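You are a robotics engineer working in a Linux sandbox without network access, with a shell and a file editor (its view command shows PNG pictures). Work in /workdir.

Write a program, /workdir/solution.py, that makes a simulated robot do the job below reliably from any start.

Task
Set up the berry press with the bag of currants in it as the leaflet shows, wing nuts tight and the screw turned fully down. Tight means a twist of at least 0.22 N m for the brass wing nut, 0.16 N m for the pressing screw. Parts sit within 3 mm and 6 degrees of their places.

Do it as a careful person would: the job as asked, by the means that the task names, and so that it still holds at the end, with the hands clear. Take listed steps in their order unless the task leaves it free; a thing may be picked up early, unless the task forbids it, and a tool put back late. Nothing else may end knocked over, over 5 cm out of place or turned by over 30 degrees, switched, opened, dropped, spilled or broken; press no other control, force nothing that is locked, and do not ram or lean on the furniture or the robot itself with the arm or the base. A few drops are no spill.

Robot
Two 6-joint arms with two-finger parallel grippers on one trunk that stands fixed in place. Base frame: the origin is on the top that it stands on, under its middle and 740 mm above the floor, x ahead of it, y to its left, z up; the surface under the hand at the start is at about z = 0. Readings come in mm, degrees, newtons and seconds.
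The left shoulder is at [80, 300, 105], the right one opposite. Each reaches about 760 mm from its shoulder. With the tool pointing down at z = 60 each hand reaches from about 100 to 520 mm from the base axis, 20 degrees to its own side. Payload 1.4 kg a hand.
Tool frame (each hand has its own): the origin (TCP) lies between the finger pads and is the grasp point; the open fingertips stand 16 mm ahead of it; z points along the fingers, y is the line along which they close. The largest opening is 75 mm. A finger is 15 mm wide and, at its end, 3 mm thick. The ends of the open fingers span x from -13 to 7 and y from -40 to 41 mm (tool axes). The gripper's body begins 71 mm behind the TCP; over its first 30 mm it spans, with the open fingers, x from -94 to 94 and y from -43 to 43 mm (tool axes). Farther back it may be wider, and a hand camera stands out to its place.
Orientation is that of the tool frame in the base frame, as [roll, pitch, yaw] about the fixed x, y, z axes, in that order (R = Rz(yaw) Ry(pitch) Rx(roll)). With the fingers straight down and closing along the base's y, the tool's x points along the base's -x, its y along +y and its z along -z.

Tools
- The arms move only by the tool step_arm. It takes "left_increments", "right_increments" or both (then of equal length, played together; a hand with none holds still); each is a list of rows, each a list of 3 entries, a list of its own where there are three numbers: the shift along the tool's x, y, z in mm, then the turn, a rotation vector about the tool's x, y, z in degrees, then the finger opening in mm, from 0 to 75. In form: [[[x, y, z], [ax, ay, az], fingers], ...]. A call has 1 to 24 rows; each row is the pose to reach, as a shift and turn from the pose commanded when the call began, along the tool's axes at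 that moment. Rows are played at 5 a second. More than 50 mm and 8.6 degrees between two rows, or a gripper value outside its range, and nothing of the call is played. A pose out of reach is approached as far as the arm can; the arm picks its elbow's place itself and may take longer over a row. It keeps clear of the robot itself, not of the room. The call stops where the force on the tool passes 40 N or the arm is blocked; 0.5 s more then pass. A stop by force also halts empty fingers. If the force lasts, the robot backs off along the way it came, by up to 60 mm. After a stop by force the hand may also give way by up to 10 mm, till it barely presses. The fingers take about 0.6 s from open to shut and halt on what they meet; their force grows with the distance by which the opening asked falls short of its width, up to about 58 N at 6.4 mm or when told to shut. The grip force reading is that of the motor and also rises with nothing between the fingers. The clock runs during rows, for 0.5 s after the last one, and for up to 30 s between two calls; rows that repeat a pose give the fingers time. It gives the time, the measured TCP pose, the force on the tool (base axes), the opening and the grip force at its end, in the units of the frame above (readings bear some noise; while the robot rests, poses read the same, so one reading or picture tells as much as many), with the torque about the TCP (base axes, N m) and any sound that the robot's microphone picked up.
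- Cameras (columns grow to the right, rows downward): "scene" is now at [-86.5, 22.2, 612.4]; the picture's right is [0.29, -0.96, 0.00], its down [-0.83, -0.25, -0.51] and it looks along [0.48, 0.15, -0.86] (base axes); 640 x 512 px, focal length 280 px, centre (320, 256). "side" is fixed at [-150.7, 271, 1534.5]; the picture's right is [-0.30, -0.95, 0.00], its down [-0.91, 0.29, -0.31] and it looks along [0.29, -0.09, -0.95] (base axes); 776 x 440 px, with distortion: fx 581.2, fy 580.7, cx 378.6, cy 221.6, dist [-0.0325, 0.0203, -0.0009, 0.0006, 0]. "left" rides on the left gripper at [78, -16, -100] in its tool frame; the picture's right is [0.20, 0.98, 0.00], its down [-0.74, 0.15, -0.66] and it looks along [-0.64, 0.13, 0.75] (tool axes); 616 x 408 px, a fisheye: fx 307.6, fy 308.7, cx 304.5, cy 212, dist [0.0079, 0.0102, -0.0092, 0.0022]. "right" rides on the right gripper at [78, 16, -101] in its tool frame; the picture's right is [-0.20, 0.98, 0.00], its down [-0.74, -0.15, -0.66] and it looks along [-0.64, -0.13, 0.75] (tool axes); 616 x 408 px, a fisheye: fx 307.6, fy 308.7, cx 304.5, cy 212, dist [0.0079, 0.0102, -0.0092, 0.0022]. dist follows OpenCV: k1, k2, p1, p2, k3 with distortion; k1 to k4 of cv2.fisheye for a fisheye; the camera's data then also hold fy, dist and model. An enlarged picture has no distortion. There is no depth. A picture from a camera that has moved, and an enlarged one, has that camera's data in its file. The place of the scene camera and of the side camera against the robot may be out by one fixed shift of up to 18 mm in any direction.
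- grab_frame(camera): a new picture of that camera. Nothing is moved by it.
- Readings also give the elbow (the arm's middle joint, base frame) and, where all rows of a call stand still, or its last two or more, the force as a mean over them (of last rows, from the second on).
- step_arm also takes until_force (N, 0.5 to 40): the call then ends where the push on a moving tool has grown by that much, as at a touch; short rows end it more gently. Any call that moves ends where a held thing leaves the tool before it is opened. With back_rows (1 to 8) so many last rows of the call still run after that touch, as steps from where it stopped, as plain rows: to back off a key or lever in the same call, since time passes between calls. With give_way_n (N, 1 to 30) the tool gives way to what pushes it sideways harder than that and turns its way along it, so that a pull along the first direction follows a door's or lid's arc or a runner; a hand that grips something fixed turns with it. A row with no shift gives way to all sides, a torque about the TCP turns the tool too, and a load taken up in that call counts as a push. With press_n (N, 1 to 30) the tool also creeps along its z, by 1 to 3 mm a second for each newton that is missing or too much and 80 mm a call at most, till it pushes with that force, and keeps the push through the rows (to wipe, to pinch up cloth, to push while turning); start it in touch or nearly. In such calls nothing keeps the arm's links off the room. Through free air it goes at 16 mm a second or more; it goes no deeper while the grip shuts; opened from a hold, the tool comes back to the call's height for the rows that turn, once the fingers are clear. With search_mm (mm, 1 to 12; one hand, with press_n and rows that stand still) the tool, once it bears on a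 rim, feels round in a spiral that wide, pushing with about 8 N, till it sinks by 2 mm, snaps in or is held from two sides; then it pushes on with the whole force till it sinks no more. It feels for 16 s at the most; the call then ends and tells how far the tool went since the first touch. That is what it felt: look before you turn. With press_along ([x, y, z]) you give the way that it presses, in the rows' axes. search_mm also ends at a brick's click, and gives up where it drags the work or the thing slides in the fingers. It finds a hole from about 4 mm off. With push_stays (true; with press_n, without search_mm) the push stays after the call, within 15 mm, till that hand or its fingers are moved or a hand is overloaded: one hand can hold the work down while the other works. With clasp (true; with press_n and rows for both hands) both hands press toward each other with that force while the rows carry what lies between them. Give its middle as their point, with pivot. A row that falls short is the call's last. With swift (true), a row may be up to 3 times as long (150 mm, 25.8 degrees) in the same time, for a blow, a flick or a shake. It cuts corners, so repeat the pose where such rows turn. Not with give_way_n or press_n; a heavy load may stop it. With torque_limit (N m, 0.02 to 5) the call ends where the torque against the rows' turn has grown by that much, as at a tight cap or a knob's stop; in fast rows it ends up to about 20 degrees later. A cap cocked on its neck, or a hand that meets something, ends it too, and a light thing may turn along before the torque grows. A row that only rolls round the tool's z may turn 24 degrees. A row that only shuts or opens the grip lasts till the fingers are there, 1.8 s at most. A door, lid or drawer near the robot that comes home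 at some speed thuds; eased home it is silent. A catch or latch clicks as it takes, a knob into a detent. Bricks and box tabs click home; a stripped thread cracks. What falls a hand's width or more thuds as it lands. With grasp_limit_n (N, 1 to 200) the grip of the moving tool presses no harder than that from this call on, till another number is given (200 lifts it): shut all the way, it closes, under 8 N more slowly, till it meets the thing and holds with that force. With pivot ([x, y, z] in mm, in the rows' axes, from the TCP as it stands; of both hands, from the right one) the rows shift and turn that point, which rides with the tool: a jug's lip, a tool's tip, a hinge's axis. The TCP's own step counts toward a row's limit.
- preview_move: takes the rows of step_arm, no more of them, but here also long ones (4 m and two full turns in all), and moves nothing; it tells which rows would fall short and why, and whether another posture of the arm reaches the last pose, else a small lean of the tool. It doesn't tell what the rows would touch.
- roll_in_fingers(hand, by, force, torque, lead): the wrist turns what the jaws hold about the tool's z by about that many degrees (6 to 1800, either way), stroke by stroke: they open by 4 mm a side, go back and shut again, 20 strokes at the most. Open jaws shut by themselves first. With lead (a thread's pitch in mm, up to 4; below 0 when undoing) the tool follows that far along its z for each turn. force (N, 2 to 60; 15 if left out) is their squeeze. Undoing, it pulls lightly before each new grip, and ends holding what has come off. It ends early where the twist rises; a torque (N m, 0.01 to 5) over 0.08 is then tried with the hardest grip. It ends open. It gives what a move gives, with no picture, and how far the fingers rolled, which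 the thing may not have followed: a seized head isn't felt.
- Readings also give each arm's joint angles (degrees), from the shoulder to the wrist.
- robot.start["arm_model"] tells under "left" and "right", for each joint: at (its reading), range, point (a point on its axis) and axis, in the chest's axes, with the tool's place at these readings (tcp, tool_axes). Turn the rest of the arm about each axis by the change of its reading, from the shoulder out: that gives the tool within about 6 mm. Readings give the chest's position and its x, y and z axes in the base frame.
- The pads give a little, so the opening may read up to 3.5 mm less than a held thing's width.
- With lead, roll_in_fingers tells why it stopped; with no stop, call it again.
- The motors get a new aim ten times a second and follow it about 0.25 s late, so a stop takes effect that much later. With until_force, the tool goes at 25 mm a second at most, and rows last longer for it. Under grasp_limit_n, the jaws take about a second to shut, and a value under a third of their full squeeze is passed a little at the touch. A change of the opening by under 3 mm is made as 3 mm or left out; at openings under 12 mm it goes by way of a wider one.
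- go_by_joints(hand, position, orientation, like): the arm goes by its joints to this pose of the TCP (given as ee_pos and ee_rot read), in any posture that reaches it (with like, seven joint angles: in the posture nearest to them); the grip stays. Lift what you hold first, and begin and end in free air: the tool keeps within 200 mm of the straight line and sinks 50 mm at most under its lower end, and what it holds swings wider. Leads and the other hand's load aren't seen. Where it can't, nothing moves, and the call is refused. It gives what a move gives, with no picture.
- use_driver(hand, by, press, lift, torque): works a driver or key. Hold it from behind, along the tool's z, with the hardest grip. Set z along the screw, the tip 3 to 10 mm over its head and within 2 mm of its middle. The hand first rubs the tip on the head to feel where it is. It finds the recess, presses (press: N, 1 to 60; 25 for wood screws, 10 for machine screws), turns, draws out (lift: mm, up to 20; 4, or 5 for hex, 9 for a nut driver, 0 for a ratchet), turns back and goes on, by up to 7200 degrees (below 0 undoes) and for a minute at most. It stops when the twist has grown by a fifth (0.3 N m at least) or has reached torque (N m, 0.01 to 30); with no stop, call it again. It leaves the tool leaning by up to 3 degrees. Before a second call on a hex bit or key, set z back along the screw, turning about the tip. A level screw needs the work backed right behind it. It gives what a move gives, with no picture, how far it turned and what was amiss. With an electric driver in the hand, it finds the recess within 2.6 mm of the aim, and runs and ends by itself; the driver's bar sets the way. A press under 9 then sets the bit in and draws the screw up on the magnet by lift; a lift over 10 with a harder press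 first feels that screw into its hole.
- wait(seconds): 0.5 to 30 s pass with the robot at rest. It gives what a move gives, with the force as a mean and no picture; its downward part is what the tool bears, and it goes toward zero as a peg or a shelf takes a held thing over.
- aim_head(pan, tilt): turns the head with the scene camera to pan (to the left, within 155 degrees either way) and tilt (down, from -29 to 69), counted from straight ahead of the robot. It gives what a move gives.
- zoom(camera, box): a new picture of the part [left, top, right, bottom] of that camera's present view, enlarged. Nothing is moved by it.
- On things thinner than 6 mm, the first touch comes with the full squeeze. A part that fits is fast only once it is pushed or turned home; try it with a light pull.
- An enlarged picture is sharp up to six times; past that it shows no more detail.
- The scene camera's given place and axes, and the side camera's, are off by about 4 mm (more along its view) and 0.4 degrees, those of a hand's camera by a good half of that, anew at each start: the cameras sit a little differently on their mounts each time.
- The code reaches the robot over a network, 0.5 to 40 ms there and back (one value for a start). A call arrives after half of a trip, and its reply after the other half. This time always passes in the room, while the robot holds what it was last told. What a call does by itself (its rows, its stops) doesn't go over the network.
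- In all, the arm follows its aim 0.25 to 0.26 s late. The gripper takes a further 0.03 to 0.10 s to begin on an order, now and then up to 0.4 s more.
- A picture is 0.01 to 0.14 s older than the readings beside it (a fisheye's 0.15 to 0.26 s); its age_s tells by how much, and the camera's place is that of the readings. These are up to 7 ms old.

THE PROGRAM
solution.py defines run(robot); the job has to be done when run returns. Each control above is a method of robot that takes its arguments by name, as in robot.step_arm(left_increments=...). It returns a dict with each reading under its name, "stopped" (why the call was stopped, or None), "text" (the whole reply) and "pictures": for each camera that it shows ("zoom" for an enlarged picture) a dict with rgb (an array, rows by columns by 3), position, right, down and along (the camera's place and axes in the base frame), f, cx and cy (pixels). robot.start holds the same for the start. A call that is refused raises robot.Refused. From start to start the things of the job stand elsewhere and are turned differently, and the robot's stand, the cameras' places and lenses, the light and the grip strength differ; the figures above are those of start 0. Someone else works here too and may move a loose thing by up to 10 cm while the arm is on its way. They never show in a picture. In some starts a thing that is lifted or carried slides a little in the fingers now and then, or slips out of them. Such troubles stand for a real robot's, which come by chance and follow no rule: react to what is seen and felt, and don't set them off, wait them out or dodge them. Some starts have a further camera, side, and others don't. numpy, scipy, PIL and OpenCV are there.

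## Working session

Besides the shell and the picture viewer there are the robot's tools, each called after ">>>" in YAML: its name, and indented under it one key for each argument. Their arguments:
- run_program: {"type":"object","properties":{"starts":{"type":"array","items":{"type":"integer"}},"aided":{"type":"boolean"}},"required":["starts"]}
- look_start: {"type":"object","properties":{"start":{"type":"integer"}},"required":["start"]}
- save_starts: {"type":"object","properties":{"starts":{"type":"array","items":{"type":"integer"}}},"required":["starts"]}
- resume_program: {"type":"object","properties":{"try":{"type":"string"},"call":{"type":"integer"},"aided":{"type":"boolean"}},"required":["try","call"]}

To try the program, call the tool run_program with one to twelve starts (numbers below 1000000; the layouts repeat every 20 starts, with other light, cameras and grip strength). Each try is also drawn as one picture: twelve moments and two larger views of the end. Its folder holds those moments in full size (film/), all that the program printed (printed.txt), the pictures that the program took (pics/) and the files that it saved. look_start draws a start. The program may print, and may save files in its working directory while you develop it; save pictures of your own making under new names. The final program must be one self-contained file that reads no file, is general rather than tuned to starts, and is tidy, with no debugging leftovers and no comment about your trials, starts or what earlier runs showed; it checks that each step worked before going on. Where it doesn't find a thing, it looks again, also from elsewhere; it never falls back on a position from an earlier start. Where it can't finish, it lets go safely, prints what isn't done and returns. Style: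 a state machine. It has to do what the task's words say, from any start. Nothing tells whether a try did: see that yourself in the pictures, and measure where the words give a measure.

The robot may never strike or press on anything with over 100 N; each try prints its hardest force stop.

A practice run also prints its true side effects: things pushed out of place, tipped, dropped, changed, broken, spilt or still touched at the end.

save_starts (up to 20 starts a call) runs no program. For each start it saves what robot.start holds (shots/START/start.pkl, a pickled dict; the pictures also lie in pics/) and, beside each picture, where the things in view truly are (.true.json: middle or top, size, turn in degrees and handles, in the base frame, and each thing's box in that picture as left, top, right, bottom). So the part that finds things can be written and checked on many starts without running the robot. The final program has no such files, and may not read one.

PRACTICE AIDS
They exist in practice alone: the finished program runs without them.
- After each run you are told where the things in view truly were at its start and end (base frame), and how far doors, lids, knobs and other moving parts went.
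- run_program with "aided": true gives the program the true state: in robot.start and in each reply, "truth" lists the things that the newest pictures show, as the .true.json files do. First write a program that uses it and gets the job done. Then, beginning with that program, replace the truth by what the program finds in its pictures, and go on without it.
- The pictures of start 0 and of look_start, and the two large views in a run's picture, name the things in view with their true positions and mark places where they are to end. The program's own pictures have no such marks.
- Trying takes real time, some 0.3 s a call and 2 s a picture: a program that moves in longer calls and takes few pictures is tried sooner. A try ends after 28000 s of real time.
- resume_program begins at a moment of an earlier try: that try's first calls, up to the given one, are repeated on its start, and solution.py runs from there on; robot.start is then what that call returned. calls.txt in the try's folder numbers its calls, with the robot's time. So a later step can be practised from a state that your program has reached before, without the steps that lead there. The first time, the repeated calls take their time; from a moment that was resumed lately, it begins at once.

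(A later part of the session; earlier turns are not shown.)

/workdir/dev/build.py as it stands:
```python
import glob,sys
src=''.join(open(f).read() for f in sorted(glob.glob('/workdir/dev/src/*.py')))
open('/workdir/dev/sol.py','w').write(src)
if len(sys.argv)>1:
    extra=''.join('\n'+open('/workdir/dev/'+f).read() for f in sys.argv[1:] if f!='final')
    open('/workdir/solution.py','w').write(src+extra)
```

```bash
cd /workdir/dev && ls; ./sq 078_start198 "== tighten_screw" "== finish" | head -60
```

```text
a0.txt
a1.txt
after.txt
before.txt
build.py
c1.py
c10.py
c11.py
c2.py
c3.py
c4.py
c5.py
c6.py
c7.py
c8.py
c9.py
calcore.py
calposes.pkl
calshapes.py
cf
cfg.json
ck.py
col.pkl
cr.py
crop.py
e1.py
e70.py
e71.py
e72.py
e73.py
e74.py
ed.py
ed1.py
ed2.py
ed3.py
ed4.py
ed5.py
ed6.py
ed7.py
f1.py
f2.py
f3.py
fin.py
final_v16.py
final_v18.py
final_v19.py
fstat.py
hc.py
k0.py
k1.py
kin.py
lg
m.png
ng.py
nr.py
o1.txt
o2.txt
offl.py
offl2.py
old_helpers.py
ov.py
p_bag.json
p_base.json
p_disc.json
p_grid.json
p_half.json
p_holder.json
p_nut.json
p_pin.json
p_screw.json
p_yoke.json
qstat.py
sc.py
sheet.py
sol.py
sol_old.py
sol_prev.py
sp.py
sq
src
src_bak1
src_bak10
src_bak11
src_bak12
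src_bak13
src_bak14
src_bak15
src_bak16
src_bak17
src_bak18
src_bak19
src_bak2
src_bak3
src_bak4
src_bak5
src_bak6
src_bak7
src_bak8
src_bak9
sstat.py
sub.py
sw.py
t1.py
t10.py
t11.py
t12.py
t13.py
t14.py
t15.py
t16.py
t17.py
t18.py
t2.py
t20.py
t21.py
t22.py
t3.py
t30.py
t31.py
t32.py
t33.py
t34.py
t35.py
t4.py
t40.py
t41.py
t42.py
t43.py
t44.py
t45.py
t46.py
t47.py
t48.py
t49.py
t5.py
t50.py
t51.py
t52.py
t53.py
t54.py
t5a.txt
t5a0.txt
t5b.txt
t5b0.txt
t6.py
t60.py
t61.py
t62.py
t63.py
t64.py
t65.py
t66.py
t67.py
t68.py
t69.py
t7.py
t70.py
t8.py
t80.py
t81.py
t82.py
t83.py
t84.py
t85.py
t86.py
t87.py
t88.py
t89.py
t9.py
t90.py
tn.py
tn2.py
topv.py
tr
unused.py
x_body.py
x_collect.py
x_dev.py
x_exp.py
x_fric.py
[862 1153] == tighten_screw | screw screw
[863 1155] > l 7r 31.3 15.7 -23.7 | 0.2 0.0 -0.1 g0 @ 364.4 193.2 196.3 F 2.4 -0.6 3.2 gap 0.0 0.1 
[864 1155] see l screw OK q0.58 v0.71   | press -0.2 -1.4 125.2 -0.6 -0.3 -166.1
[865 1158] > l 9r -26.7 -10.7 20.4 | 0.3 -0.0 -0.1 g0 @ 382.3 177.0 195.6 F -7.4 6.0 4.7 gap 0.0 0.1 
[866 1159] > l 2r -2.0 -2.4 1.6 | 0.0 0.0 0.0 g0 @ 382.3 176.7 195.6 F -9.0 8.3 7.6 gap 0.0 0.1 
[867 1160] > l 2r -2.1 -2.3 1.6 | 0.0 0.0 0.0 g0 @ 382.3 176.3 195.6 F -9.7 8.3 9.3 gap 0.0 0.0 
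[868 1160] > l 2r -2.1 -2.3 1.6 | 0.0 0.0 0.0 g0 @ 382.6 176.0 194.5 F -10.1 9.9 8.8 gap 0.0 0.1 
[869 1162] > l 7r 30.9 17.3 -23.3 | 0.0 0.0 0.0 g0 @ 369.1 191.6 196.8 F 2.1 -1.8 2.4 gap 0.0 0.1 
[869 1162] == leave | screw screw
[870 1164] > l 5r -19.1 -0.5 -25.6 | 0.0 0.0 0.0 g0 @ 368.1 191.8 228.5 F -3.5 0.3 -2.5 gap 0.0 0.0 
[871 1164] see l screw OK q0.74 v0.81   | press -0.1 -1.6 125.1 -0.6 -0.5 -164.9
[872 1167] > l 10r 78.9 -4.7 -15.8 | 21.4 25.3 -62.0 g0 @ 302.2 220.1 193.6 F -0.4 -0.6 1.5 gap 0.0 0.0 
[873 1168] > l 1r 0.0 -0.0 0.0 | 0.0 0.0 0.0 g75 @ 301.5 219.6 193.6 F -2.1 -0.3 -1.3 gap 74.6 0.0 
[874 1168] see l screw OK q0.73 v0.58   | press 0.0 -1.8 125.1 -0.5 -0.7 -164.9
[874 1168] == plan | END screw
```

```bash
cd /workdir/dev && cat src/*.py | wc -l; ls src; grep -n "== " ../runs/078_start198/log.txt | tail -30; cat sq
```

```text
2819
a_geometry.py
b_shapes.py
c_vision.py
d_belief.py
e_planner.py
f_rig.py
g_eyes.py
h_places.py
i_job.py
1331:[767 1052] == approach | screw screw left lean 32 w11.8 cost 10.2 final False wall 1276
1334:[769 1055] == grasp | screw screw  wall 1279
1342:[776 1061] == carry | screw screw  wall 1287
1345:[778 1065] == set_down | screw screw  wall 1292
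1348:[780 1067] == release | screw screw  wall 1295
1353:[784 1071] == plan | screw screw  wall 1300
1354:[784 1071] == approach | screw screw left lean 48 w13.4 cost 5.7 final True wall 1301
1357:[786 1075] == grasp | screw screw  wall 1305
1369:[797 1084] == carry | screw screw  wall 1317
1375:[800 1092] == fit | screw screw  wall 1326
1388:[806 1097] == release | screw screw  wall 1335
1392:[809 1100] == check | screw screw  wall 1339
1401:[810 1100] == plan | screw screw  wall 1340
1402:[810 1100] == prepare_screw | screw screw  wall 1340
1410:[815 1110] == stir | screw screw  wall 1349
1416:[819 1114] == stir | screw screw  wall 1355
1422:[823 1118] == stir | screw screw  wall 1361
1428:[827 1121] == stir | screw screw  wall 1367
1434:[831 1125] == stir | screw screw  wall 1374
1440:[835 1128] == stir | screw screw  wall 1380
1446:[839 1132] == stir | screw screw  wall 1387
1452:[843 1136] == stir | screw screw  wall 1393
1458:[847 1139] == stir | screw screw  wall 1400
1464:[851 1143] == stir | screw screw  wall 1406
1470:[855 1146] == stir | screw screw  wall 1412
1476:[859 1150] == stir | screw screw  wall 1419
1480:[862 1153] == tighten_screw | screw screw  wall 1424
1489:[869 1162] == leave | screw screw  wall 1436
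1503:[874 1168] == plan | END screw  wall 1443
1504:[874 1168] == finish | END screw  wall 1443
#!/bin/bash
# sq RUN from-pattern to-pattern [n]
awk "/$2/{f=1} /$3/{if(f)exit} f" ../runs/$1/log.txt | grep -v "${EX:-see . press\|see . half\|see . pin}" | sed -E 's/ +/ /g; s/\| on [a-z]+( -?[0-9.]+){6}//; s/step_arm //; s/ M -?[0-9.]+ -?[0-9.]+ -?[0-9.]+//; s/inn( -?[0-9.]+){6}//; s/ wall [0-9]+//' | cut -c1-135 | head -${4:-50}
```

```bash
cd /workdir/dev && cat src/i_job.py
```

```text
# ---------------------------------------------------------------------------------- the job

SLIP = np.array([1.5, 0.2, 1.5, 0.5, 3, 0.5])
SETTLING = np.array([1.5, 1.5, 2, 1, 1, 1])
PLACE_SHIFT, PLACE_TURN, LUG_MISS = 2.4, 4.5, 1.7
STRAY, HINDRANCE, MOST_SWIVEL, LEAST_JOINT_ROOM = 6, 16, 16, 4
NUT_TWIST, SCREW_TWIST = 0.36, 0.3
MOST_ATTEMPTS, MOST_TROUBLES, MOST_CORRECTIONS = 45, 14, 2
WRISTS = ((0, 0), (40, 70), (-40, 70), (-40, -70), (40, -70))
SET_DOWN = (Stop(25),)
CORRECTION = (Stop(1), Stop(0.8, 0.9, guided=False, rubs=True))


class Job:
    """The state machine. Each state is a method that returns the next one."""

    def __init__(self, robot):
        self.belief = Belief()
        self.rig = Rig(robot, self.belief)
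        self.eyes = Eyes(self.rig)
        self.done = {}
        self.attempts, self.troubles, self.corrections, self.wound = Counter(), Counter(), Counter(), Counter()
        self.name = self.move = self.way = self.hand = self.turning = self.origin = None
        self.held_gap = self.held_pose = None
        self.banned = []

    @property
    def step(self):
        return next((step for step in STEPS if step.title not in self.done), None)

    @property
    def kind(self):
        return self.name.split()[0]

    @property
    def title(self):
        return self.step.title if self.step else "end"

    def run(self):
        state = self.begin
        while state:
            if state in (self.plan, self.hunt):
                self.attempts[self.title] += 1
                if self.attempts[self.title] > MOST_ATTEMPTS:
                    state = self.give_up
            try:
                state = state()
            except (Trouble, self.rig.robot.Refused, np.linalg.LinAlgError) as trouble:
                state = self.react(state, trouble)

    def react(self, state, trouble):
        print(f"{self.title}: {trouble}")
        self.troubles[self.title] += 1
        if state == self.finish:
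            return self.report
        if state == self.give_up or self.step is None:
            return self.finish
        if self.troubles[self.title] > MOST_TROUBLES:
            return self.give_up
        return self.recover if "press" in self.belief.places else self.survey

    # ---- finding things

    def begin(self):
        for hand in SIDE:
            self.rig.travel(hand, [self.belief.joints[hand] - (0, 30, 0, 0, 0, 0), park_joints(hand)], [ROW_SHIFT] * 2)
        return self.survey

    def survey(self):
        self.eyes.survey()
        if "press" not in self.belief.places or not self.eyes.glance("press"):
            raise Trouble("the press is not to be seen")
        return self.calibrate

    def calibrate(self):
        """Learn each arm's errors by looking at the press in different postures."""
        for hand, wrist in itertools.product(SIDE, WRISTS):
            if picture := self.look_from(hand, self.belief.middle("press"), 270, wrist):
                self.eyes.measure(picture, "press")
        return self.sweep

    def lookouts(self):
        """Where each hand looks for missing things, and from how far: behind the press, then all over its side."""
        press = self.belief.pose("press")[:3, 3] * (1, 1, 0)
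        for hand in reversed(SIDE):
            yield hand, press + np.multiply(BEHIND_PRESS, (1, SIDE[hand], 0)), 250
            yield from ((hand, np.array([x, y * SIDE[hand], 0]), 330) for x, y in SWEEP)

    def sweep(self):
        """Make sure with the hands' cameras of what the head has seen poorly, and look for what it has not found."""
        for name in sorted(self.eyes.doubtful & self.belief.places.keys()):
            self.confirm(name, False)
        for hand, point, distance in self.lookouts():
            if self.belief.missing and (picture := self.look_from(hand, point, distance)):
                self.eyes.take_stock(picture, point)
                self.eyes.identify_missing([self.eyes.top_view(picture, point, 170)])
        return self.plan

    def hunt(self):
        """The part is not where it was thought to be. It may have fallen into its place, or gone with the holder."""
        if self.belief.places[self.name].parent == "holder":
            self.name = "holder"
        over_seat = norm((inv(self.step.seat) @ self.belief.relative(self.name, "press"))[:2, 3]) < 40
        self.belief.forget(self.name)
        if over_seat and self.name == "screw":
            points = apply(self.anchor() @ self.step.seats[:12:2], kind_of(self.name).shape.cloud(3))
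            self.belief.may_stand[self.name] = points.reshape(-1, 3)
        return self.audit if over_seat and self.seek_seated() else self.search

    def search(self):
        """Look for the missing part: on its thread, round where it was last seen, then farther and farther off."""
        wrist = WRISTS[1 + self.attempts[self.title] % 4]
        if self.step.travel and self.name != "holder" and self.troubles[self.title] and self.seek_seated(wrist):
            return self.audit
        centre = self.belief.last_seen.get(self.name, self.belief.middle("press")) * (1, 1, 0)
        near, far = hands_near(centre)
        lookouts = [(near, centre, 330), ("scene", centre), (near, centre, 330, WRISTS[1]),
                    (near, centre, 330, WRISTS[3]), (far, centre, 330)]
        lookouts += sorted([*self.lookouts(), *(("scene", np.array([x, y, 0])) for x, y in TILES)],
                           key=lambda lookout: norm(lookout[1] - centre))
        for camera, point, *stance in lookouts:
            if camera == "scene":
                self.park()
            picture = self.look_from(camera, point, *stance) if stance else self.rig.close_up(point + (0, 0, 20), 250)
            if picture:
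                self.eyes.take_stock(picture, point)
                if self.name in self.belief.places or self.eyes.discover(self.name, picture, point):
                    self.eyes.identify_missing([self.eyes.top_view(picture, point, 180)])
                    if self.confirm(self.name, self.belief.places[self.name].parent == "table" and self.name in PARTS):
                        return self.audit
        self.belief.last_seen[self.name] = centre
        raise Trouble(f"the {self.kind} is not to be seen")

    def confirm(self, name, fallen, retry=True):
        """Look closely, from two sides, at a thing that seems to be found. Says if it is there; else forgets it.

        It may lie otherwise than it seemed from afar, so it is then sought once more in the last close picture.
        """
        doubt, seen = LEANING if fallen else on_top(2, 3) * (self.belief.places[name].parent == "table"), []
        hands, wrists = hands_near(self.belief.middle(name)), (WRISTS[2], WRISTS[4], WRISTS[0])
        for distance, hand, wrist in itertools.product((250, 190, 330), hands, wrists):
            if sum(seen) == 2 or len(seen) == 3:
                break
            if picture := self.look_from(hand, self.belief.middle(name), distance, wrist):
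                self.eyes.follow(picture, name, None, doubt / 3 if any(seen) else doubt)
                self.eyes.mistaken(picture, name, fallen)
                there = self.eyes.credit(picture, name, self.eyes.match(picture, name)[0]) > GOOD_MATCH
                if there or self.eyes.in_view(picture, name) > 0.45:
                    seen.append(there)
        stable = Surroundings(self.belief, name).support(self.belief.pose(name), 8)
        if stable and sum(seen) >= np.clip(len(seen), 1, 2):
            return True
        self.belief.forget(name)
        found = retry and picture and self.eyes.discover(name, picture, self.belief.last_seen[name] * (1, 1, 0))
        return found and self.confirm(name, name in PARTS, False)

    def audit(self):
        """The part is found. See if it is in its place, and if the basket has kept its own."""
        if self.nearly_seated(self.name) and not self.step.travel:
            self.done[self.title] = self.name
        titles = [title for title, name in self.done.items() if name.startswith(("half", "pin"))]
        picture = titles and self.overlook(self.belief.middle("press"))
        for title in sorted(titles, key=self.done.get):
            self.eyes.mistaken(picture, self.done[title])
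            if not self.watch(picture, self.done[title]) and "front pin" not in self.done:
                self.name = self.done.pop(title)
                return self.hunt
        return self.plan

    def look_from(self, hand, point, distance, wrist=WRISTS[0]):
        """A picture of a point from above, between a hand's open fingers. None if the hand can't get there."""
        joints = viewpoint(self.belief, hand, point, distance, wrist)
        if joints is None:
            return None
        self.take_hand(hand)
        self.rig.go(hand, joints, above_all=True)
        if self.rig.asked_gap[hand] < WIDE_OPEN:
            self.rig.grip(hand, WIDE_OPEN)
        return self.rig.picture(hand)

    def overlook(self, point, wrist=WRISTS[0]):
        """A picture from above of a point of the press."""
        point = (*point[:2], max(point[2] + 20, 120))
        pictures = (self.look_from(hand, point, 230, wrist) for hand in (self.hand, other_hand(self.hand)))
        return next(filter(None, pictures), None) or self.rig.picture(self.hand)

    def seek_seated(self, wrist=WRISTS[0]):
        """Look from above for the part in its place. Says if it is there."""
        picture = self.overlook((self.anchor() @ self.step.seat)[:3, 3], wrist)
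        self.eyes.measure(picture, "press")
        yaws = np.arange(0, 180, 30) if kind_of(self.name).period == 180 else [0]
        heights = np.arange(PIN_SHAFT // 4 * 4 * (self.kind == "pin"), -self.step.travel - 2, -4)
        offsets = list((shift(z=heights)[:, None] @ turn(Z, yaws)).reshape(-1, 4, 4))
        if self.kind in ("bag", "disc"):
            offsets += [kind_of(self.name).lying(turn(Z, way) @ turn(X, tilt) @ turn(Z, -way))
                        for way in range(0, 360, 45) for tilt in (9, 18, 27)]
        return self.find_seated(picture, np.array(offsets), FAIR_MATCH)

    def take_hand(self, hand):
        """Work with this hand from now on, the other being out of the way."""
        self.rig.park(other_hand(hand))
        self.hand = hand

    def park(self):
        for hand in SIDE:
            self.rig.park(hand)

    # ---- choosing a move

    def misfit(self, title):
        """The motion, in the press's axes, from a step's nearest seat to where its part is."""
        seats = next(step.seats for step in STEPS if step.title == title)
        pose = self.belief.relative(self.done[title], "press")
        return pose @ inv(seats[abs(wrap(yaw_of(seats) - yaw_of(pose))).argmin()])

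    def anchor(self, guided=True):
        """The axes in which the present step's seat is given: the press's, moved along with the guides."""
        pivot = shift(*self.step.seat[:3, 3])
        errors = [untwist(inv(pivot) @ self.misfit(guide) @ pivot) for guide in self.step.guides if guided]
        error = twist(np.mean(errors or [np.zeros(6)], 0) * self.step.shares)
        return self.belief.pose("press") @ pivot @ error @ inv(pivot)

    def target(self, stop):
        """The pose of the part at a stop of its way."""
        base = self.anchor(stop.guided or self.step.title == "right half") if self.move.final else HERE
        return base @ stop.offset @ self.move.seat

    def nearly_seated(self, name):
        """Whether a part is so near the present step's seat that it only has to be set right."""
        step, pose = self.step, inv(self.step.seat) @ self.belief.relative(name, "press")
        return (name.startswith(step.kind) and -step.travel - 6 < pose[2, 3] < step.way[1].up
                and norm(pose[:2, 3]) < (30 if step.kind == "half" else 9)
                and tilt_of(pose) < (2.5 if step.kind in ("grid", "half") else 15)
                and (step.kind != "half" or abs(yaw_of(pose)) < 45))

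    def fell_through(self, name):
        """Whether a threaded part lies much lower than it has been wound: then its thread has not taken."""
        depth = self.step.seat[2, 3] - self.belief.relative(name, "press")[2, 3]
        return self.step.travel > 0 and depth > self.wound[self.title] + self.step.travel / 2 + 1.5

    def plan(self):
        self.review()
        step = self.step
        if step is None:
            return self.finish
        names = [name for name in PARTS if name.startswith(step.kind) and name not in self.done.values()]
        known = [name for name in names if name in self.belief.places]
        if not known:
            self.name = "holder" if "holder" in self.belief.missing else names[0]
            return self.search
        known = list(filter(self.nearly_seated, known)) or known
        seated = [name for name in known if self.nearly_seated(name) and not self.fell_through(name)]
        if seated and step.travel:
            self.name = seated[0]
            return self.prepare_nut if step.kind == "nut" else self.prepare_screw
        self.way = CORRECTION if seated else step.way
        seats = self.anchor() @ step.seats
        if seated:
            turned = abs(wrap(yaw_of(seats) - yaw_of(self.belief.pose(seated[0]))))
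            seats = seats[turned <= max(turned.min(), 20)]
        offsets = self.anchor() @ np.array([stop.offset for stop in self.way]) @ inv(self.anchor())
        for slack in (0,) if seated else (0, 4, 8)[:3 - self.troubles[step.title] % 3]:
            moves = {name: plan_move(self.belief, name, offsets @ seats[:, None], bool(seated), self.banned, slack)
                     for name in seated or known}
            if any(moves.values()):
                break
        else:
            if seated and self.corrections[step.title]:
                self.done[step.title] = seated[0]
                return self.plan
            self.name = known[self.attempts[step.title] % len(known)]
            return self.shove
        self.name = min(filter(moves.get, moves), key=lambda name: moves[name].cost)
        self.move = moves[self.name]
        if self.move.final:
            self.move.seat = inv(self.way[-1].offset) @ inv(self.anchor()) @ self.move.seat
        else:
            self.way = SET_DOWN
        place = self.belief.places[self.name]
        place.remainder = place.remainder @ self.move.symmetry
        self.take_hand(self.move.hand)
        return self.approach

    def shove(self):
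        """No hand can take the part as it lies. Push it to where there is more room."""
        loose = self.belief.places[self.name].parent == "table"
        found = loose and plan_shove(self.belief, self.name, self.attempts[self.title])
        if not found:
            raise Trouble(f"no hand can take the {self.kind} to its place")
        hand, tools = found
        self.take_hand(hand)
        self.rig.asked_gap[hand] = 0
        self.rig.go(hand, self.belief.joints_for(hand, tools[0]))
        if self.look_at_pick(1):
            self.rig.glide(hand, tools[2], 40)
< truncated lines 298-461 >
...e
        self.held_gap, self.held_pose, trail = self.rig.gap[self.hand], self.belief.relative(self.name, self.hand), []
        for stop in self.way[1:]:
            trail.append(self.rig.read[self.hand])
            if not (self.steer(stop) if stop.tolerance else self.push(stop)):
                self.rig.line(self.hand, [self.rig.read[self.hand], *trail[::-1]], 40)
                raise Trouble(f"the {self.kind} does not go into its place")
        self.wound[self.title] = 0
        return self.release

    def release(self):
        hand, grasp = self.hand, self.move.grasp
        self.rig.relax(hand)
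        self.rig.grip(hand, grasp.opening)
        self.belief.hand_on(self.name, "press" if self.move.final else "table", self.move.seat, ON_TOP, SETTLING)
        self.rig.glide(hand, back_off(self.belief.pose(hand), HOVER, grasp.rise))
        if self.move.final:
            return self.check
        usual = abs(tilt_of(self.move.seat) - tilt_of(kind_of(self.name).rests[0])) < 5
        return self.plan if usual and self.look_at_pick() else self.hunt

    # ---- checking

    def astray(self, step, name):
        """How far a part is from its place, as a share of what is put up with. On a thread it can only be too high."""
        kind = kind_of(name)
        pose = inv(step.seat) @ self.belief.relative(name, "press")
        if step.travel:
            return (pose[2, 3] + step.travel) / PLACE_SHIFT
        turned = wrap(yaw_of(pose), kind.period) if kind.period else 0
        middle = kind.shape.centre * (1 if step.kind == "half" else (0, 0, 1))
        shifted = (apply(pose, [middle])[0] - middle) * (1, 1, 0.7)
        return max(norm(shifted) / PLACE_SHIFT, np.hypot(turned, tilt_of(pose)) / PLACE_TURN)

    def lugs(self):
        """For both halves, how far the lugs that still have to be pinned are from their places."""
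        sides = (1,) if "front pin" in self.done else (1, -1)
        lugs = np.array([(side * LUG_SPACING, 0, HALF_SEAT + TOP_LUG) for side in sides])
        return np.array([apply(self.misfit(title), lugs) - lugs for title in BASKET])[..., :2]

    def lug_gap(self):
        return norm(np.subtract(*self.lugs())).max() if self.step and self.step.kind == "pin" else 0

    def review(self):
        """Take up again a step whose part is not quite in its place, while it can still be got at."""
        count = len(self.done)
        if any(step.title not in self.done for step in STEPS[:count]):
            return
        last = STEPS[count - 1]
        steps = [step for step in STEPS[:count]
                 if step is last or step.kind == "pin" or step.kind == "half" and last.title == "back pin"]
        faults = [step.title for step in steps if not step.travel and self.astray(step, self.done[step.title]) > 1]
        if self.lug_gap() > LUG_MISS:
            faults = [BASKET[k] for k in np.argsort(-norm(self.lugs()).max(1))] + faults
        for title in faults:
            if self.corrections[title] < MOST_CORRECTIONS * (3 if self.lug_gap() > 2 * LUG_MISS else 1):
                self.corrections[title] += 1
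                del self.done[title]
                return

    def inspect(self, picture):
        """Measure the press, the basket and the present part. Says if that was seen."""
        self.eyes.measure(picture, "press")
        for name in sorted(self.done.values()):
            if name.startswith(("half", "pin")):
                self.watch(picture, name)
        return self.eyes.follow(picture, self.name, None, (2, 2, 8, 3, 3, 3))

    def check(self):
        """See that the part has come to rest in its place, and that those before it have kept theirs."""
        seen = self.inspect(self.rig.picture(self.hand))
        if self.kind == "pin":
            seen = self.inspect(self.overlook(self.belief.middle("press"))) or seen
        if not seen:
            return self.hunt
        if not self.step.travel:
            self.done[self.title] = self.name
        return self.plan

    # ---- turning the nuts

    def height_left(self):
        return self.belief.relative(self.name, "press")[2, 3] - self.step.seat[2, 3] + self.step.travel

    def turned(self, degrees, pitch, doubt):
        """Note that the threaded part has been turned clockwise."""
        place = self.belief.places[self.name]
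        place.remainder = place.remainder @ shift(z=-pitch * degrees / 360) @ turn(Z, -degrees)
        self.wound[self.title] += pitch * degrees / 360
        self.belief.loosen(self.name, (0.03, 0.03, 0.05 + pitch / 20, 0.05, 0.05, doubt))

    def find_seated(self, picture, offsets, least=GOOD_MATCH):
        """Look for the part in its place, at these offsets from its seat. Says if it is there."""
        poses = inv(self.belief.pose("press")) @ self.anchor() @ self.step.seat @ offsets
        sigmas = (0.5, 0.5, 1.5, 0.8, 0.8) if self.step.travel else (2.5, 2.5, 2, 3, 3)
        turning = 12 if kind_of(self.name).period else 0
        return self.eyes.choose(picture, self.name, "press", poses, (*sigmas, turning), least)

    def look_at_thread(self, afresh=False):
        picture = self.rig.picture(self.hand)
        self.eyes.measure(picture, "press")
        if afresh or not self.eyes.follow(picture, self.name, None, (0.5, 0.5, 2, 0.5, 0.5, 25)):
            pose = self.belief.relative(self.name, "press")
            yaws = yaw_of(pose) + np.arange(0, 180, 30)
            if not self.find_seated(picture, shift(z=self.height_left() - self.step.travel) @ turn(Z, yaws)):
                self.belief.put(self.name, "press", pose, SETTLING)
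                raise Trouble(f"the {self.kind} is not to be seen on its thread")

    def around(self, bearings, up=0):
        """The readings for the turning tool at bearings about the threaded part."""
        centre = shift(*self.belief.pose(self.name)[:3, 3])
        return self.rig.readings_for(self.hand, self.turning.tools(centre @ shift(z=up), bearings))

    def bearing(self):
        return self.turning.bearing(self.belief.pose(self.name), self.belief.pose(self.hand))

    def resistance(self):
        """The torque about the threaded part's axis that the tool meets in turning clockwise."""
        lever = (self.belief.pose(self.hand)[:3, 3] - self.belief.pose(self.name)[:3, 3]) / 1000
        return self.rig.reply[self.hand + "_moment"][2] + np.cross(lever, self.rig.force(self.hand))[2]

    def enter(self, bearing, gap):
        """Bring the turning tool down beside the threaded part."""
        self.take_hand(self.turning.hand)
        self.rig.grip(self.hand, gap, grasp_limit_n=10)
        self.rig.go(self.hand, solve(shoulder(self.hand), self.around(bearing, ENTRY_HEIGHT)))
        self.look_at_thread(afresh=True)
        self.rig.line(self.hand, self.around(bearing), 40)
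        self.rig.settle(self.hand)
        self.look_at_thread()

    def leave(self):
        """Let go of the threaded part, and count it as done if it is down."""
        self.rig.nudge(self.hand, (0, 0, ENTRY_HEIGHT), 40)
        self.look_at_thread()
        if self.height_left() > 2.5:
            raise Trouble(f"the {self.kind} is stuck {self.height_left():.0f} mm above its seat")
        if self.kind == "screw":
            self.inspect(self.overlook(self.belief.middle("press")))
        self.done[self.title] = self.name
        return self.plan

    def prepare_nut(self):
        self.turning = plan_strokes(self.belief, self.name, self.height_left())
        self.enter(self.turning.entry, NUT_OPENING)
        return self.wind

    def swing(self, end, stride, sink=0, **options):
        start = self.bearing()
        shares = np.r_[np.linspace(0, 1, int(abs(end - start) / stride) + 2)[1:], 1]
        return self.rig.play(self.hand, self.around(start + shares * (end - start), -sink * shares), **options)

    def wind(self):
        """One stroke: take the nut by its hub or across its wings, and swing round it."""
        hand, turning = self.hand, self.turning
        if len(turning.drags) > MOST_STROKES:
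            raise Trouble("the nut turns without getting tight")
        bearings = np.arange(turning.first, turning.last, -2)
        skews = abs(wrap(bearings - yaw_of(self.belief.pose(self.name)), 180))
        start = bearings[np.argmax((skews < 18) | (skews > 82))]
        self.swing(start, 7.5)
        self.rig.settle(hand)
        self.rig.grip(hand, 0, grasp_limit_n=60)
        start, stride = self.bearing(), 2.5 if self.height_left() < 1.3 else 7.5
        stopped = self.swing(turning.last, stride, NUT_PITCH * (start - turning.last) / 360, torque_limit=0.2)
        tight = stopped and self.height_left() < 3 and self.tighten_nut()
        if not stopped:
            turning.drags.append(self.resistance())
        self.turned(start - self.bearing(), NUT_PITCH, 5)
        self.rig.grip(hand, NUT_OPENING)
        if tight:
            self.swing(turning.entry, 7.5)
            return self.leave
        turning.drags += [0.1] * bool(stopped)
        self.look_at_thread()
        return self.wind

    def tighten_nut(self):
        """Twist on in small steps till the nut is tight. Says if it is."""
        needed = NUT_TWIST + self.turning.drag
        pivot = shift(*self.belief.pose(self.name)[:3, 3] - self.rig.offset(self.hand))
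        for _ in range(14):
            if self.resistance() > needed or self.bearing() < self.turning.last - 3:
                break
            if self.rig.line(self.hand, pivot @ turn(Z, -1.5) @ inv(pivot) @ self.rig.aim[self.hand], 20):
                break
        tight = self.resistance() > needed
        self.rig.line(self.hand, self.rig.read[self.hand], 20)
        return tight

    # ---- turning the screw

    def bar(self):
        """The bearing of that end of the screw's bar which is pushed away from the robot."""
        return self.turning.entry + wrap(yaw_of(self.belief.pose(self.name)) - self.turning.entry, 180)

    def prepare_screw(self):
        self.turning = plan_stirring(self.belief, self.name, self.height_left())
        self.enter(self.bar() + 55, 0)
        return self.stir

    def follow_bar(self):
        """Note how far the fingers have pushed the bar on."""
        ahead = wrap(yaw_of(self.belief.pose(self.name)) - self.bearing() + BAR_LEAD - 30, 180) + 30
        self.turned(max(ahead, 0), SCREW_PITCH, 4)

    def stir(self):
        """Push the screw's bar round with the shut fingers, till it holds them back."""
        turning, bearing = self.turning, self.bearing()
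        for _ in range(3):
            if len(turning.drags) > MOST_STIRS:
                raise Trouble("the screw turns without getting tight")
            angles = np.linspace(0, 40 if self.height_left() < 2.5 else 60, 4)[1:]
            stopped = self.rig.play(self.hand, self.around(bearing - angles, -SCREW_PITCH * angles / 360))
            bearing -= angles[-1]
            self.follow_bar()
            if stopped or wrap(self.bearing() - bearing) > 28:
                return self.tighten_screw
            turning.drags.append(self.resistance())
        self.look_at_thread()
        return self.stir

    def tighten_screw(self):
        """Push the bar on, away from the robot, where the fingers can't ride up on it, till the screw is tight."""
        hand = self.hand
        self.rig.line(hand, self.around(self.bearing() + 25), 40)
        self.look_at_thread()
        if abs(wrap(self.bar() + 45 - self.bearing())) > 90:
            self.rig.nudge(hand, (0, 0, ENTRY_HEIGHT), 40)
            self.enter(self.bar() + 45, 0)
        start, needed = self.bar(), SCREW_TWIST + self.turning.drag
        self.rig.line(hand, self.around(start + np.array([BAR_LEAD, 5])), 30)
        for _ in range(14):
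            tangent = -turn(Z, self.bearing() - BAR_LEAD)[:3, 1]
            if self.resistance() > needed or wrap(start - self.bearing()) > 15 or self.rig.nudge(hand, 3.5 * tangent):
                break
        tight = self.resistance() > needed
        self.follow_bar()
        self.rig.line(hand, self.around(self.bearing() + 25), 40)
        if tight:
            return self.leave
        self.turning.drags += [self.turning.drag] * 5
        self.look_at_thread()
        return self.stir

    # ---- when something has gone wrong, and at the end

    def let_go(self):
        """Free the working hand of whatever it touches."""
        if self.hand and not self.rig.parked(self.hand):
            self.rig.relax(self.hand)
            self.rig.grip(self.hand, min(self.rig.gap[self.hand] + 20, WIDE_OPEN))
            self.rig.nudge(self.hand, (0, 0, 15))

    def recover(self):
        hand = self.hand
        if hand and self.belief.held_by(hand):
            if not self.gripping():
                self.rig.pause(1)
                return self.hunt
            grasp = self.move.grasp
            if not self.look(SLIP):
                self.belief.put(self.name, hand, inv(grasp.tool), 2 * SLIP, inv(grasp.tool) @ grasp.frame)
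                self.look(SLIP)
            if self.way is CORRECTION:
                return self.release
            self.rig.nudge(hand, (0, 0, 15))
            skew = norm(untwist(self.belief.relative(self.name, hand) @ grasp.tool)[3:])
            firm = self.move.final and grasp.rise and skew < 12 and abs(self.rig.gap[hand] - grasp.width) < 5
            return self.carry if firm and self.troubles[self.title] % 3 else self.set_aside
        self.let_go()
        if self.name in self.belief.places and self.name not in self.done.values():
            if self.move:
                self.banned.append((self.move.hand, self.move.grasp))
            self.park()
            if self.troubles[self.title] % 2 == 0 or not self.eyes.glance(self.name, on_top(3, 10)):
                return self.hunt
        return self.plan

    def set_aside(self):
        """Put the held part down on the table, to take it afresh."""
        self.banned.append((self.hand, self.move.grasp))
        move = plan_rest(self.belief, self.name, self.hand, self.held_grasp(), self.origin)
        self.move, self.way = replace(move, grasp=self.move.grasp), SET_DOWN
        return self.carry

    def give_up(self):
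        if self.hand and self.belief.held_by(self.hand) and self.gripping():
            self.set_aside()
            if self.carry() == self.set_down:
                self.set_down()
                self.release()
        return self.finish

    def finish(self):
        if self.hand and self.belief.held_by(self.hand):
            if self.gripping():
                self.lower()
            self.belief.forget(self.name)
        if self.step:
            self.let_go()
        self.park()
        return self.report

    def report(self):
        undone = [step.title for step in STEPS
                  if step.title not in self.done or self.astray(step, self.done[step.title]) > 3 / PLACE_SHIFT]
        print("Not done: " + ", ".join(undone) if undone else "The press is set up.")


def run(robot):
    Job(robot).run()
```

```bash
cd /workdir/dev && sed -n 1440,1503p ../runs/078_start198/log.txt | cut -c1-200; grep -n "SCREW_PITCH\s*[,=]" src/*.py | head; ls ../runs/078_start198
```

```text
[835 1128] == stir | screw screw  wall 1380
[836 1130]   > step_arm l 3r 17.9 -22.6 -13.0 | 0.4 0.0 0.1 g0  @ 352.8 115.1 215.9 F 3.5 -0.5 2.4 M 0.04 0.03 -0.04 gap 0.0 0.1  
[837 1131]   > step_arm l 3r 31.9 7.9 -22.7 | -0.1 0.0 -0.0 g0  @ 323.1 135.6 216.7 F 3.5 -3.0 2.6 M -0.03 0.00 0.06 gap 0.0 0.1  
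[838 1132]   > step_arm l 3r 11.7 36.6 -7.0 | 0.3 0.1 -0.2 g0  @ 322.9 172.6 213.5 F -0.8 -1.5 -0.9 M -0.11 -0.08 0.01 gap 0.0 0.0  
[839 1132]     see l press OK q0.69 v0.13 inn -1.9 6.9 -1.2 0.8 0.5 0.7 | on table -0.9 3.6 0.0 0.0 0.0 2.0 | at 349.0 149.6 0.0
[839 1132]     see l screw OK q0.66 v0.34 inn -2.4 -0.1 -0.5 -1.0 0.8 7.1 | on press 1.6 -1.8 1.3 -0.2 -0.2 -12.5 | press 0.4 -1.3 139.1 -0.2 -0.2 -44.3
[839 1132] == stir | screw screw  wall 1387
[840 1133]   > step_arm l 3r -9.0 29.1 9.4 | -0.3 0.6 -0.2 g0  @ 344.4 195.8 208.2 F -3.7 -0.4 -2.8 M -0.04 0.00 0.01 gap 0.0 0.0  
[841 1134]   > step_arm l 3r -32.5 2.7 24.5 | 0.1 -0.3 0.0 g0  @ 378.1 182.5 207.7 F -3.5 1.9 -2.4 M 0.03 0.05 -0.05 gap 0.0 0.1  
[842 1136]   > step_arm l 3r -18.9 -32.0 14.7 | -0.2 -0.2 0.2 g0  @ 388.8 146.5 206.9 F 0.8 1.6 2.6 M 0.03 0.10 -0.06 gap 0.0 0.0  
[843 1136]     see l press OK q0.69 v0.04 inn -1.1 -3.0 0.3 -0.9 -0.4 -0.3 | on table -0.9 3.6 0.0 0.0 0.0 2.0 | at 349.0 149.6 0.0
[843 1136]     see l screw OK q0.59 v0.61 inn -1.3 1.9 -0.4 -0.4 -1.1 6.2 | on press 1.8 -2.1 0.9 -0.1 0.1 -6.9 | press 0.3 -1.4 135.9 0.1 0.1 152.6
[843 1136] == stir | screw screw  wall 1393
[844 1137]   > step_arm l 3r 7.2 -32.8 -4.6 | -0.5 0.2 -0.4 g0  @ 371.6 119.8 208.3 F 4.3 -0.6 4.4 M 0.01 0.06 -0.05 gap 0.0 0.1  
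[845 1138]   > step_arm l 3r 30.6 -11.6 -21.4 | 0.0 -0.2 0.3 g0  @ 335.5 122.5 209.7 F 3.3 -1.5 4.3 M 0.03 -0.01 0.02 gap 0.0 0.2  
[846 1139]   > step_arm l 3r 25.2 25.6 -16.9 | 0.3 -0.0 0.0 g0  @ 319.7 155.3 209.1 F 1.4 -2.2 2.6 M -0.03 -0.04 0.06 gap 0.0 0.0  
[847 1139]     see l press OK q0.87 v0.13 inn -0.5 5.2 -1.3 0.3 0.2 -0.1 | on table -0.9 3.6 0.0 0.0 0.0 2.0 | at 349.0 149.6 0.0
[847 1139]     see l screw OK q0.64 v0.47 inn -2.6 1.1 1.0 -0.9 0.2 5.7 | on press 1.8 -1.9 1.4 -0.2 0.2 -1.2 | press 0.2 -1.4 133.5 -0.2 0.2 -13.0
[847 1139] == stir | screw screw  wall 1400
[848 1140]   > step_arm l 3r 2.0 31.6 0.7 | 0.2 0.3 -0.0 g0  @ 327.8 185.2 206.0 F -2.7 -1.9 -2.3 M -0.06 -0.07 0.01 gap 0.0 0.1  
[849 1142]   > step_arm l 3r -25.9 21.9 19.9 | 0.3 -0.2 -0.1 g0  @ 362.5 192.5 201.7 F -2.5 0.6 -0.9 M -0.05 0.08 0.03 gap 0.0 0.3  
[850 1143]   > step_arm l 3r -29.4 -15.4 22.7 | -0.1 -0.2 0.1 g0  @ 388.3 164.4 201.1 F -3.6 1.9 -3.7 M 0.01 0.05 -0.05 gap 0.0 0.1  
[851 1143]     see l press OK q0.64 v0.04 inn -0.5 -4.4 2.0 0.5 0.2 0.6 | on table -0.9 3.6 0.0 0.0 0.0 2.0 | at 349.0 149.6 0.0
[851 1143]     see l screw OK q0.61 v0.67 inn 0.3 1.8 -0.2 0.5 -0.5 0.9 | on press 1.7 -2.0 1.0 -0.4 0.5 -0.7 | press -0.2 -1.7 130.2 0.7 0.7 176.5
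[851 1143] == stir | screw screw  wall 1406
[852 1144]   > step_arm l 3r -7.8 -34.6 5.6 | -0.2 0.1 0.0 g0  @ 384.3 133.0 201.8 F -1.8 3.0 -1.3 M 0.10 0.06 -0.02 gap 0.0 0.0  
[853 1145]   > step_arm l 3r 21.9 -28.1 -15.1 | -0.2 -0.1 0.2 g0  @ 354.4 115.7 203.3 F 3.5 -0.2 3.2 M 0.05 0.04 -0.02 gap 0.0 0.0  
[854 1146]   > step_arm l 3r 22.7 1.3 -15.8 | -0.0 -0.0 0.1 g0  @ 330.9 126.3 204.6 F 3.8 -2.4 3.9 M 0.00 -0.02 -0.01 gap 0.0 0.5  
[855 1146]     see l press OK q0.89 v0.10 inn -2.0 1.7 -0.2 -0.0 0.2 -0.2 | on table -0.9 3.6 0.0 0.0 0.0 2.0 | at 349.0 149.6 0.0
[855 1146]     see l screw OK q0.57 v0.79 inn 0.5 1.2 0.9 -0.2 -0.6 -3.3 | on press 1.6 -1.8 1.6 -0.3 0.2 -3.8 | press -0.0 -1.4 128.5 -0.2 0.3 32.1
[855 1146] == stir | screw screw  wall 1412
[856 1148]   > step_arm l 3r 12.9 9.6 -9.1 | 0.2 0.1 0.1 g0  @ 321.5 140.2 204.8 F 3.2 -2.3 2.6 M -0.02 0.00 0.03 gap 0.0 0.0  
[857 1149]   > step_arm l 3r 10.0 23.3 -6.6 | 0.2 0.1 -0.2 g0  @ 319.6 166.2 203.3 F 0.8 -2.7 0.2 M -0.05 -0.08 0.08 gap 0.0 0.1  
[858 1150]   > step_arm l 3r -4.8 25.2 4.9 | 0.2 0.0 -0.2 g0  @ 330.4 186.9 198.6 F -3.5 -1.6 -1.8 M -0.02 -0.02 0.01 gap 0.0 0.1  
[859 1150]     see l press OK q0.84 v0.14 inn 2.2 2.4 -0.5 0.4 -0.1 0.3 | on table -0.9 3.6 0.0 0.0 0.0 2.0 | at 349.0 149.6 0.0
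[859 1150]     see l screw OK q0.58 v0.62 inn -0.6 -0.1 0.0 -0.5 0.3 -0.2 | on press 1.6 -1.8 1.6 -0.1 0.3 -4.2 | press -0.1 -1.2 126.7 -0.3 0.2 -77.3
[859 1150] == stir | screw screw  wall 1419
[860 1151]   > step_arm l 3r -13.7 16.0 11.1 | -0.3 0.1 -0.1 g0  @ 350.8 195.1 196.9 F -4.4 -0.9 -2.7 M -0.05 0.04 0.02 gap 0.0 0.0  
[861 1152]   > step_arm l 3r -21.6 1.5 16.6 | 0.1 -0.1 0.0 g0  @ 371.8 186.0 195.1 F -5.1 3.1 3.8 M -0.09 -0.08 -0.05 gap 0.0 0.2  
[862 1153]   > step_arm l 3r -17.5 -15.7 13.6 | -0.1 -0.1 0.1 g0  @ 378.8 175.9 194.5 F -10.8 8.9 9.8 M -0.23 -0.33 -0.05 gap 0.0 0.0  
[862 1153] == tighten_screw | screw screw  wall 1424
[863 1155]   > step_arm l 7r 31.3 15.7 -23.7 | 0.2 0.0 -0.1 g0  @ 364.4 193.2 196.3 F 2.4 -0.6 3.2 M 0.01 0.03 0.06 gap 0.0 0.1  
[864 1155]     see l press OK q0.89 v0.07 inn -1.5 -0.3 0.7 -0.4 0.2 0.2 | on table -0.9 3.6 0.0 0.0 0.0 2.0 | at 349.0 149.6 0.0
[864 1155]     see l screw OK q0.58 v0.71 inn -0.6 1.3 -0.3 1.1 -0.0 -12.7 | on press 1.7 -1.8 1.4 -0.3 0.4 -17.6 | press -0.2 -1.4 125.2 -0.6 -0.3 -166.1
[865 1158]   > step_arm l 9r -26.7 -10.7 20.4 | 0.3 -0.0 -0.1 g0  @ 382.3 177.0 195.6 F -7.4 6.0 4.7 M -0.12 -0.21 -0.06 gap 0.0 0.1  
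[866 1159]   > step_arm l 2r -2.0 -2.4 1.6 | 0.0 0.0 0.0 g0  @ 382.3 176.7 195.6 F -9.0 8.3 7.6 M -0.19 -0.26 -0.04 gap 0.0 0.1  
[867 1160]   > step_arm l 2r -2.1 -2.3 1.6 | 0.0 0.0 0.0 g0  @ 382.3 176.3 195.6 F -9.7 8.3 9.3 M -0.21 -0.25 -0.05 gap 0.0 0.0  
[868 1160]   > step_arm l 2r -2.1 -2.3 1.6 | 0.0 0.0 0.0 g0  @ 382.6 176.0 194.5 F -10.1 9.9 8.8 M -0.25 -0.31 -0.01 gap 0.0 0.1  
[869 1162]   > step_arm l 7r 30.9 17.3 -23.3 | 0.0 0.0 0.0 g0  @ 369.1 191.6 196.8 F 2.1 -1.8 2.4 M 0.02 -0.01 0.05 gap 0.0 0.1  
[869 1162] == leave | screw screw  wall 1436
[870 1164]   > step_arm l 5r -19.1 -0.5 -25.6 | 0.0 0.0 0.0 g0  @ 368.1 191.8 228.5 F -3.5 0.3 -2.5 M -0.01 -0.06 0.08 gap 0.0 0.0  
[871 1164]     see l press OK q0.84 v0.04 inn 1.5 -0.3 0.3 -0.4 -0.4 -0.4 | on table -0.9 3.6 0.0 0.0 0.0 2.0 | at 349.0 149.6 0.0
[871 1164]     see l screw OK q0.74 v0.81 inn -0.6 1.3 -0.5 1.2 0.3 1.6 | on press 1.7 -1.9 1.3 -0.4 0.3 -16.3 | press -0.1 -1.6 125.1 -0.6 -0.5 -164.9
[872 1167]   > step_arm l 10r 78.9 -4.7 -15.8 | 21.4 25.3 -62.0 g0  @ 302.2 220.1 193.6 F -0.4 -0.6 1.5 M 0.08 -0.04 -0.01 gap 0.0 0.0  
[873 1168]   > step_arm l 1r 0.0 -0.0 0.0 | 0.0 0.0 0.0 g75  @ 301.5 219.6 193.6 F -2.1 -0.3 -1.3 M 0.00 -0.01 -0.01 gap 74.6 0.0  
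[874 1168]     see l press OK q0.67 v0.53 inn -0.7 -1.1 -0.7 0.2 0.3 -0.2 | on table -0.9 3.6 0.0 0.0 0.0 2.0 | at 349.0 149.6 0.0
[874 1168]     see l half 1 OK q0.65 v0.74 inn -0.6 -0.5 -0.2 -0.3 0.3 0.4 | on press 0.9 -0.0 -0.6 0.1 -0.1 -0.2 | press 0.9 -0.0 35.6 -0.1 -0.2 89.8
[874 1168]     see l half 2 OK q0.61 v0.27 inn 0.1 -0.5 0.7 -0.3 -0.3 -0.2 | on press 0.7 0.3 -0.6 -0.1 -0.1 -0.5 | press 0.7 0.3 35.6 0.0 -0.2 -90.5
[874 1168]     see l pin 1 OK q0.82 v0.29 inn -0.3 0.9 -0.6 1.6 1.2 -0.2 | on press 0.8 0.1 0.2 0.4 0.1 0.2 | press 72.5 0.1 53.0 0.4 0.2 -14.8
[874 1168]     see l pin 1 OK q0.82 v0.29 inn -0.3 0.9 -0.6 1.6 1.2 -0.2 | on press 0.8 0.1 0.2 0.4 0.1 0.2 | press 72.5 0.1 53.0 0.4 0.2 -14.8
[874 1168]     see l pin 2 OK q0.65 v0.71 inn 0.3 -0.8 -1.6 0.2 0.2 -0.5 | on press 0.6 0.8 -0.6 0.2 -0.2 0.3 | press -71.1 0.8 52.2 0.2 -0.2 0.3
[874 1168]     see l pin 2 OK q0.65 v0.71 inn 0.3 -0.8 -1.6 0.2 0.2 -0.5 | on press 0.6 0.8 -0.6 0.2 -0.2 0.3 | press -71.1 0.8 52.2 0.2 -0.2 0.3
[874 1168]     see l screw OK q0.73 v0.58 inn -0.9 1.5 -0.5 1.3 0.5 0.6 | on press 1.7 -1.9 1.3 -0.6 0.2 -16.4 | press 0.0 -1.8 125.1 -0.5 -0.7 -164.9
[874 1168] == plan | END screw  wall 1443
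src/h_places.py:10:SCREW_START, SCREW_SEAT, SCREW_PITCH = 156.3, DISC_SEAT + 27.5, 6
src/i_job.py:665:        self.turned(max(ahead, 0), SCREW_PITCH, 4)
calls.txt
film
film.png
log.txt
ov
pics
printed.txt
solution.py
st
```

```bash
cd /workdir/dev && cp -r src src_bak20 && ./cf; python3 build.py final && python3 unused.py; awk 'length>120' ../solution.py | wc -l; wc -l ../solution.py; cp ../solution.py final_v20.py; grep -n "open(\|pickle\|truth\|debug\|TODO\|start [0-9]\|import " ../solution.py; grep -n "print(" ../solution.py; python3 -m pyflakes ../solution.py 2>&1 | head; grep -n "#" ../solution.py | head -80
```

```text
0
2819 ../solution.py
8:import itertools
9:from collections import Counter
10:from dataclasses import dataclass, field, replace
11:from functools import cache, cached_property
13:import cv2
14:import numpy as np
15:from scipy.linalg import block_diag
16:from scipy.sparse.csgraph import dijkstra
17:from scipy.spatial import ConvexHull, cKDTree
18:from scipy.spatial.transform import Rotation
2101:        print(f"{self.title}: {trouble}")
2815:        print("Not done: " + ", ".join(undone) if undone else "The press is set up.")
python3.13: No module named pyflakes
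20:# ---------------------------------------------------------------------------------- poses
84:# ---------------------------------------------------------------------------------- the arms
187:# ---------------------------------------------------------------------------------- shapes
434:# ---------------------------------------------------------------------------------- pictures
765:# ---------------------------------------------------------------------------------- the belief
945:# ---------------------------------------------------------------------------------- planning
1481:# ---------------------------------------------------------------------------------- the robot
1641:# ---------------------------------------------------------------------------------- seeing
1971:# ---------------------------------------------------------------------------------- the leaflet
2050:# ---------------------------------------------------------------------------------- the job
2111:    # ---- finding things
2257:    # ---- choosing a move
2351:    # ---- picking up
2405:    # ---- putting down
2529:    # ---- checking
2587:    # ---- turning the nuts
2698:    # ---- turning the screw
2753:    # ---- when something has gone wrong, and at the end
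```

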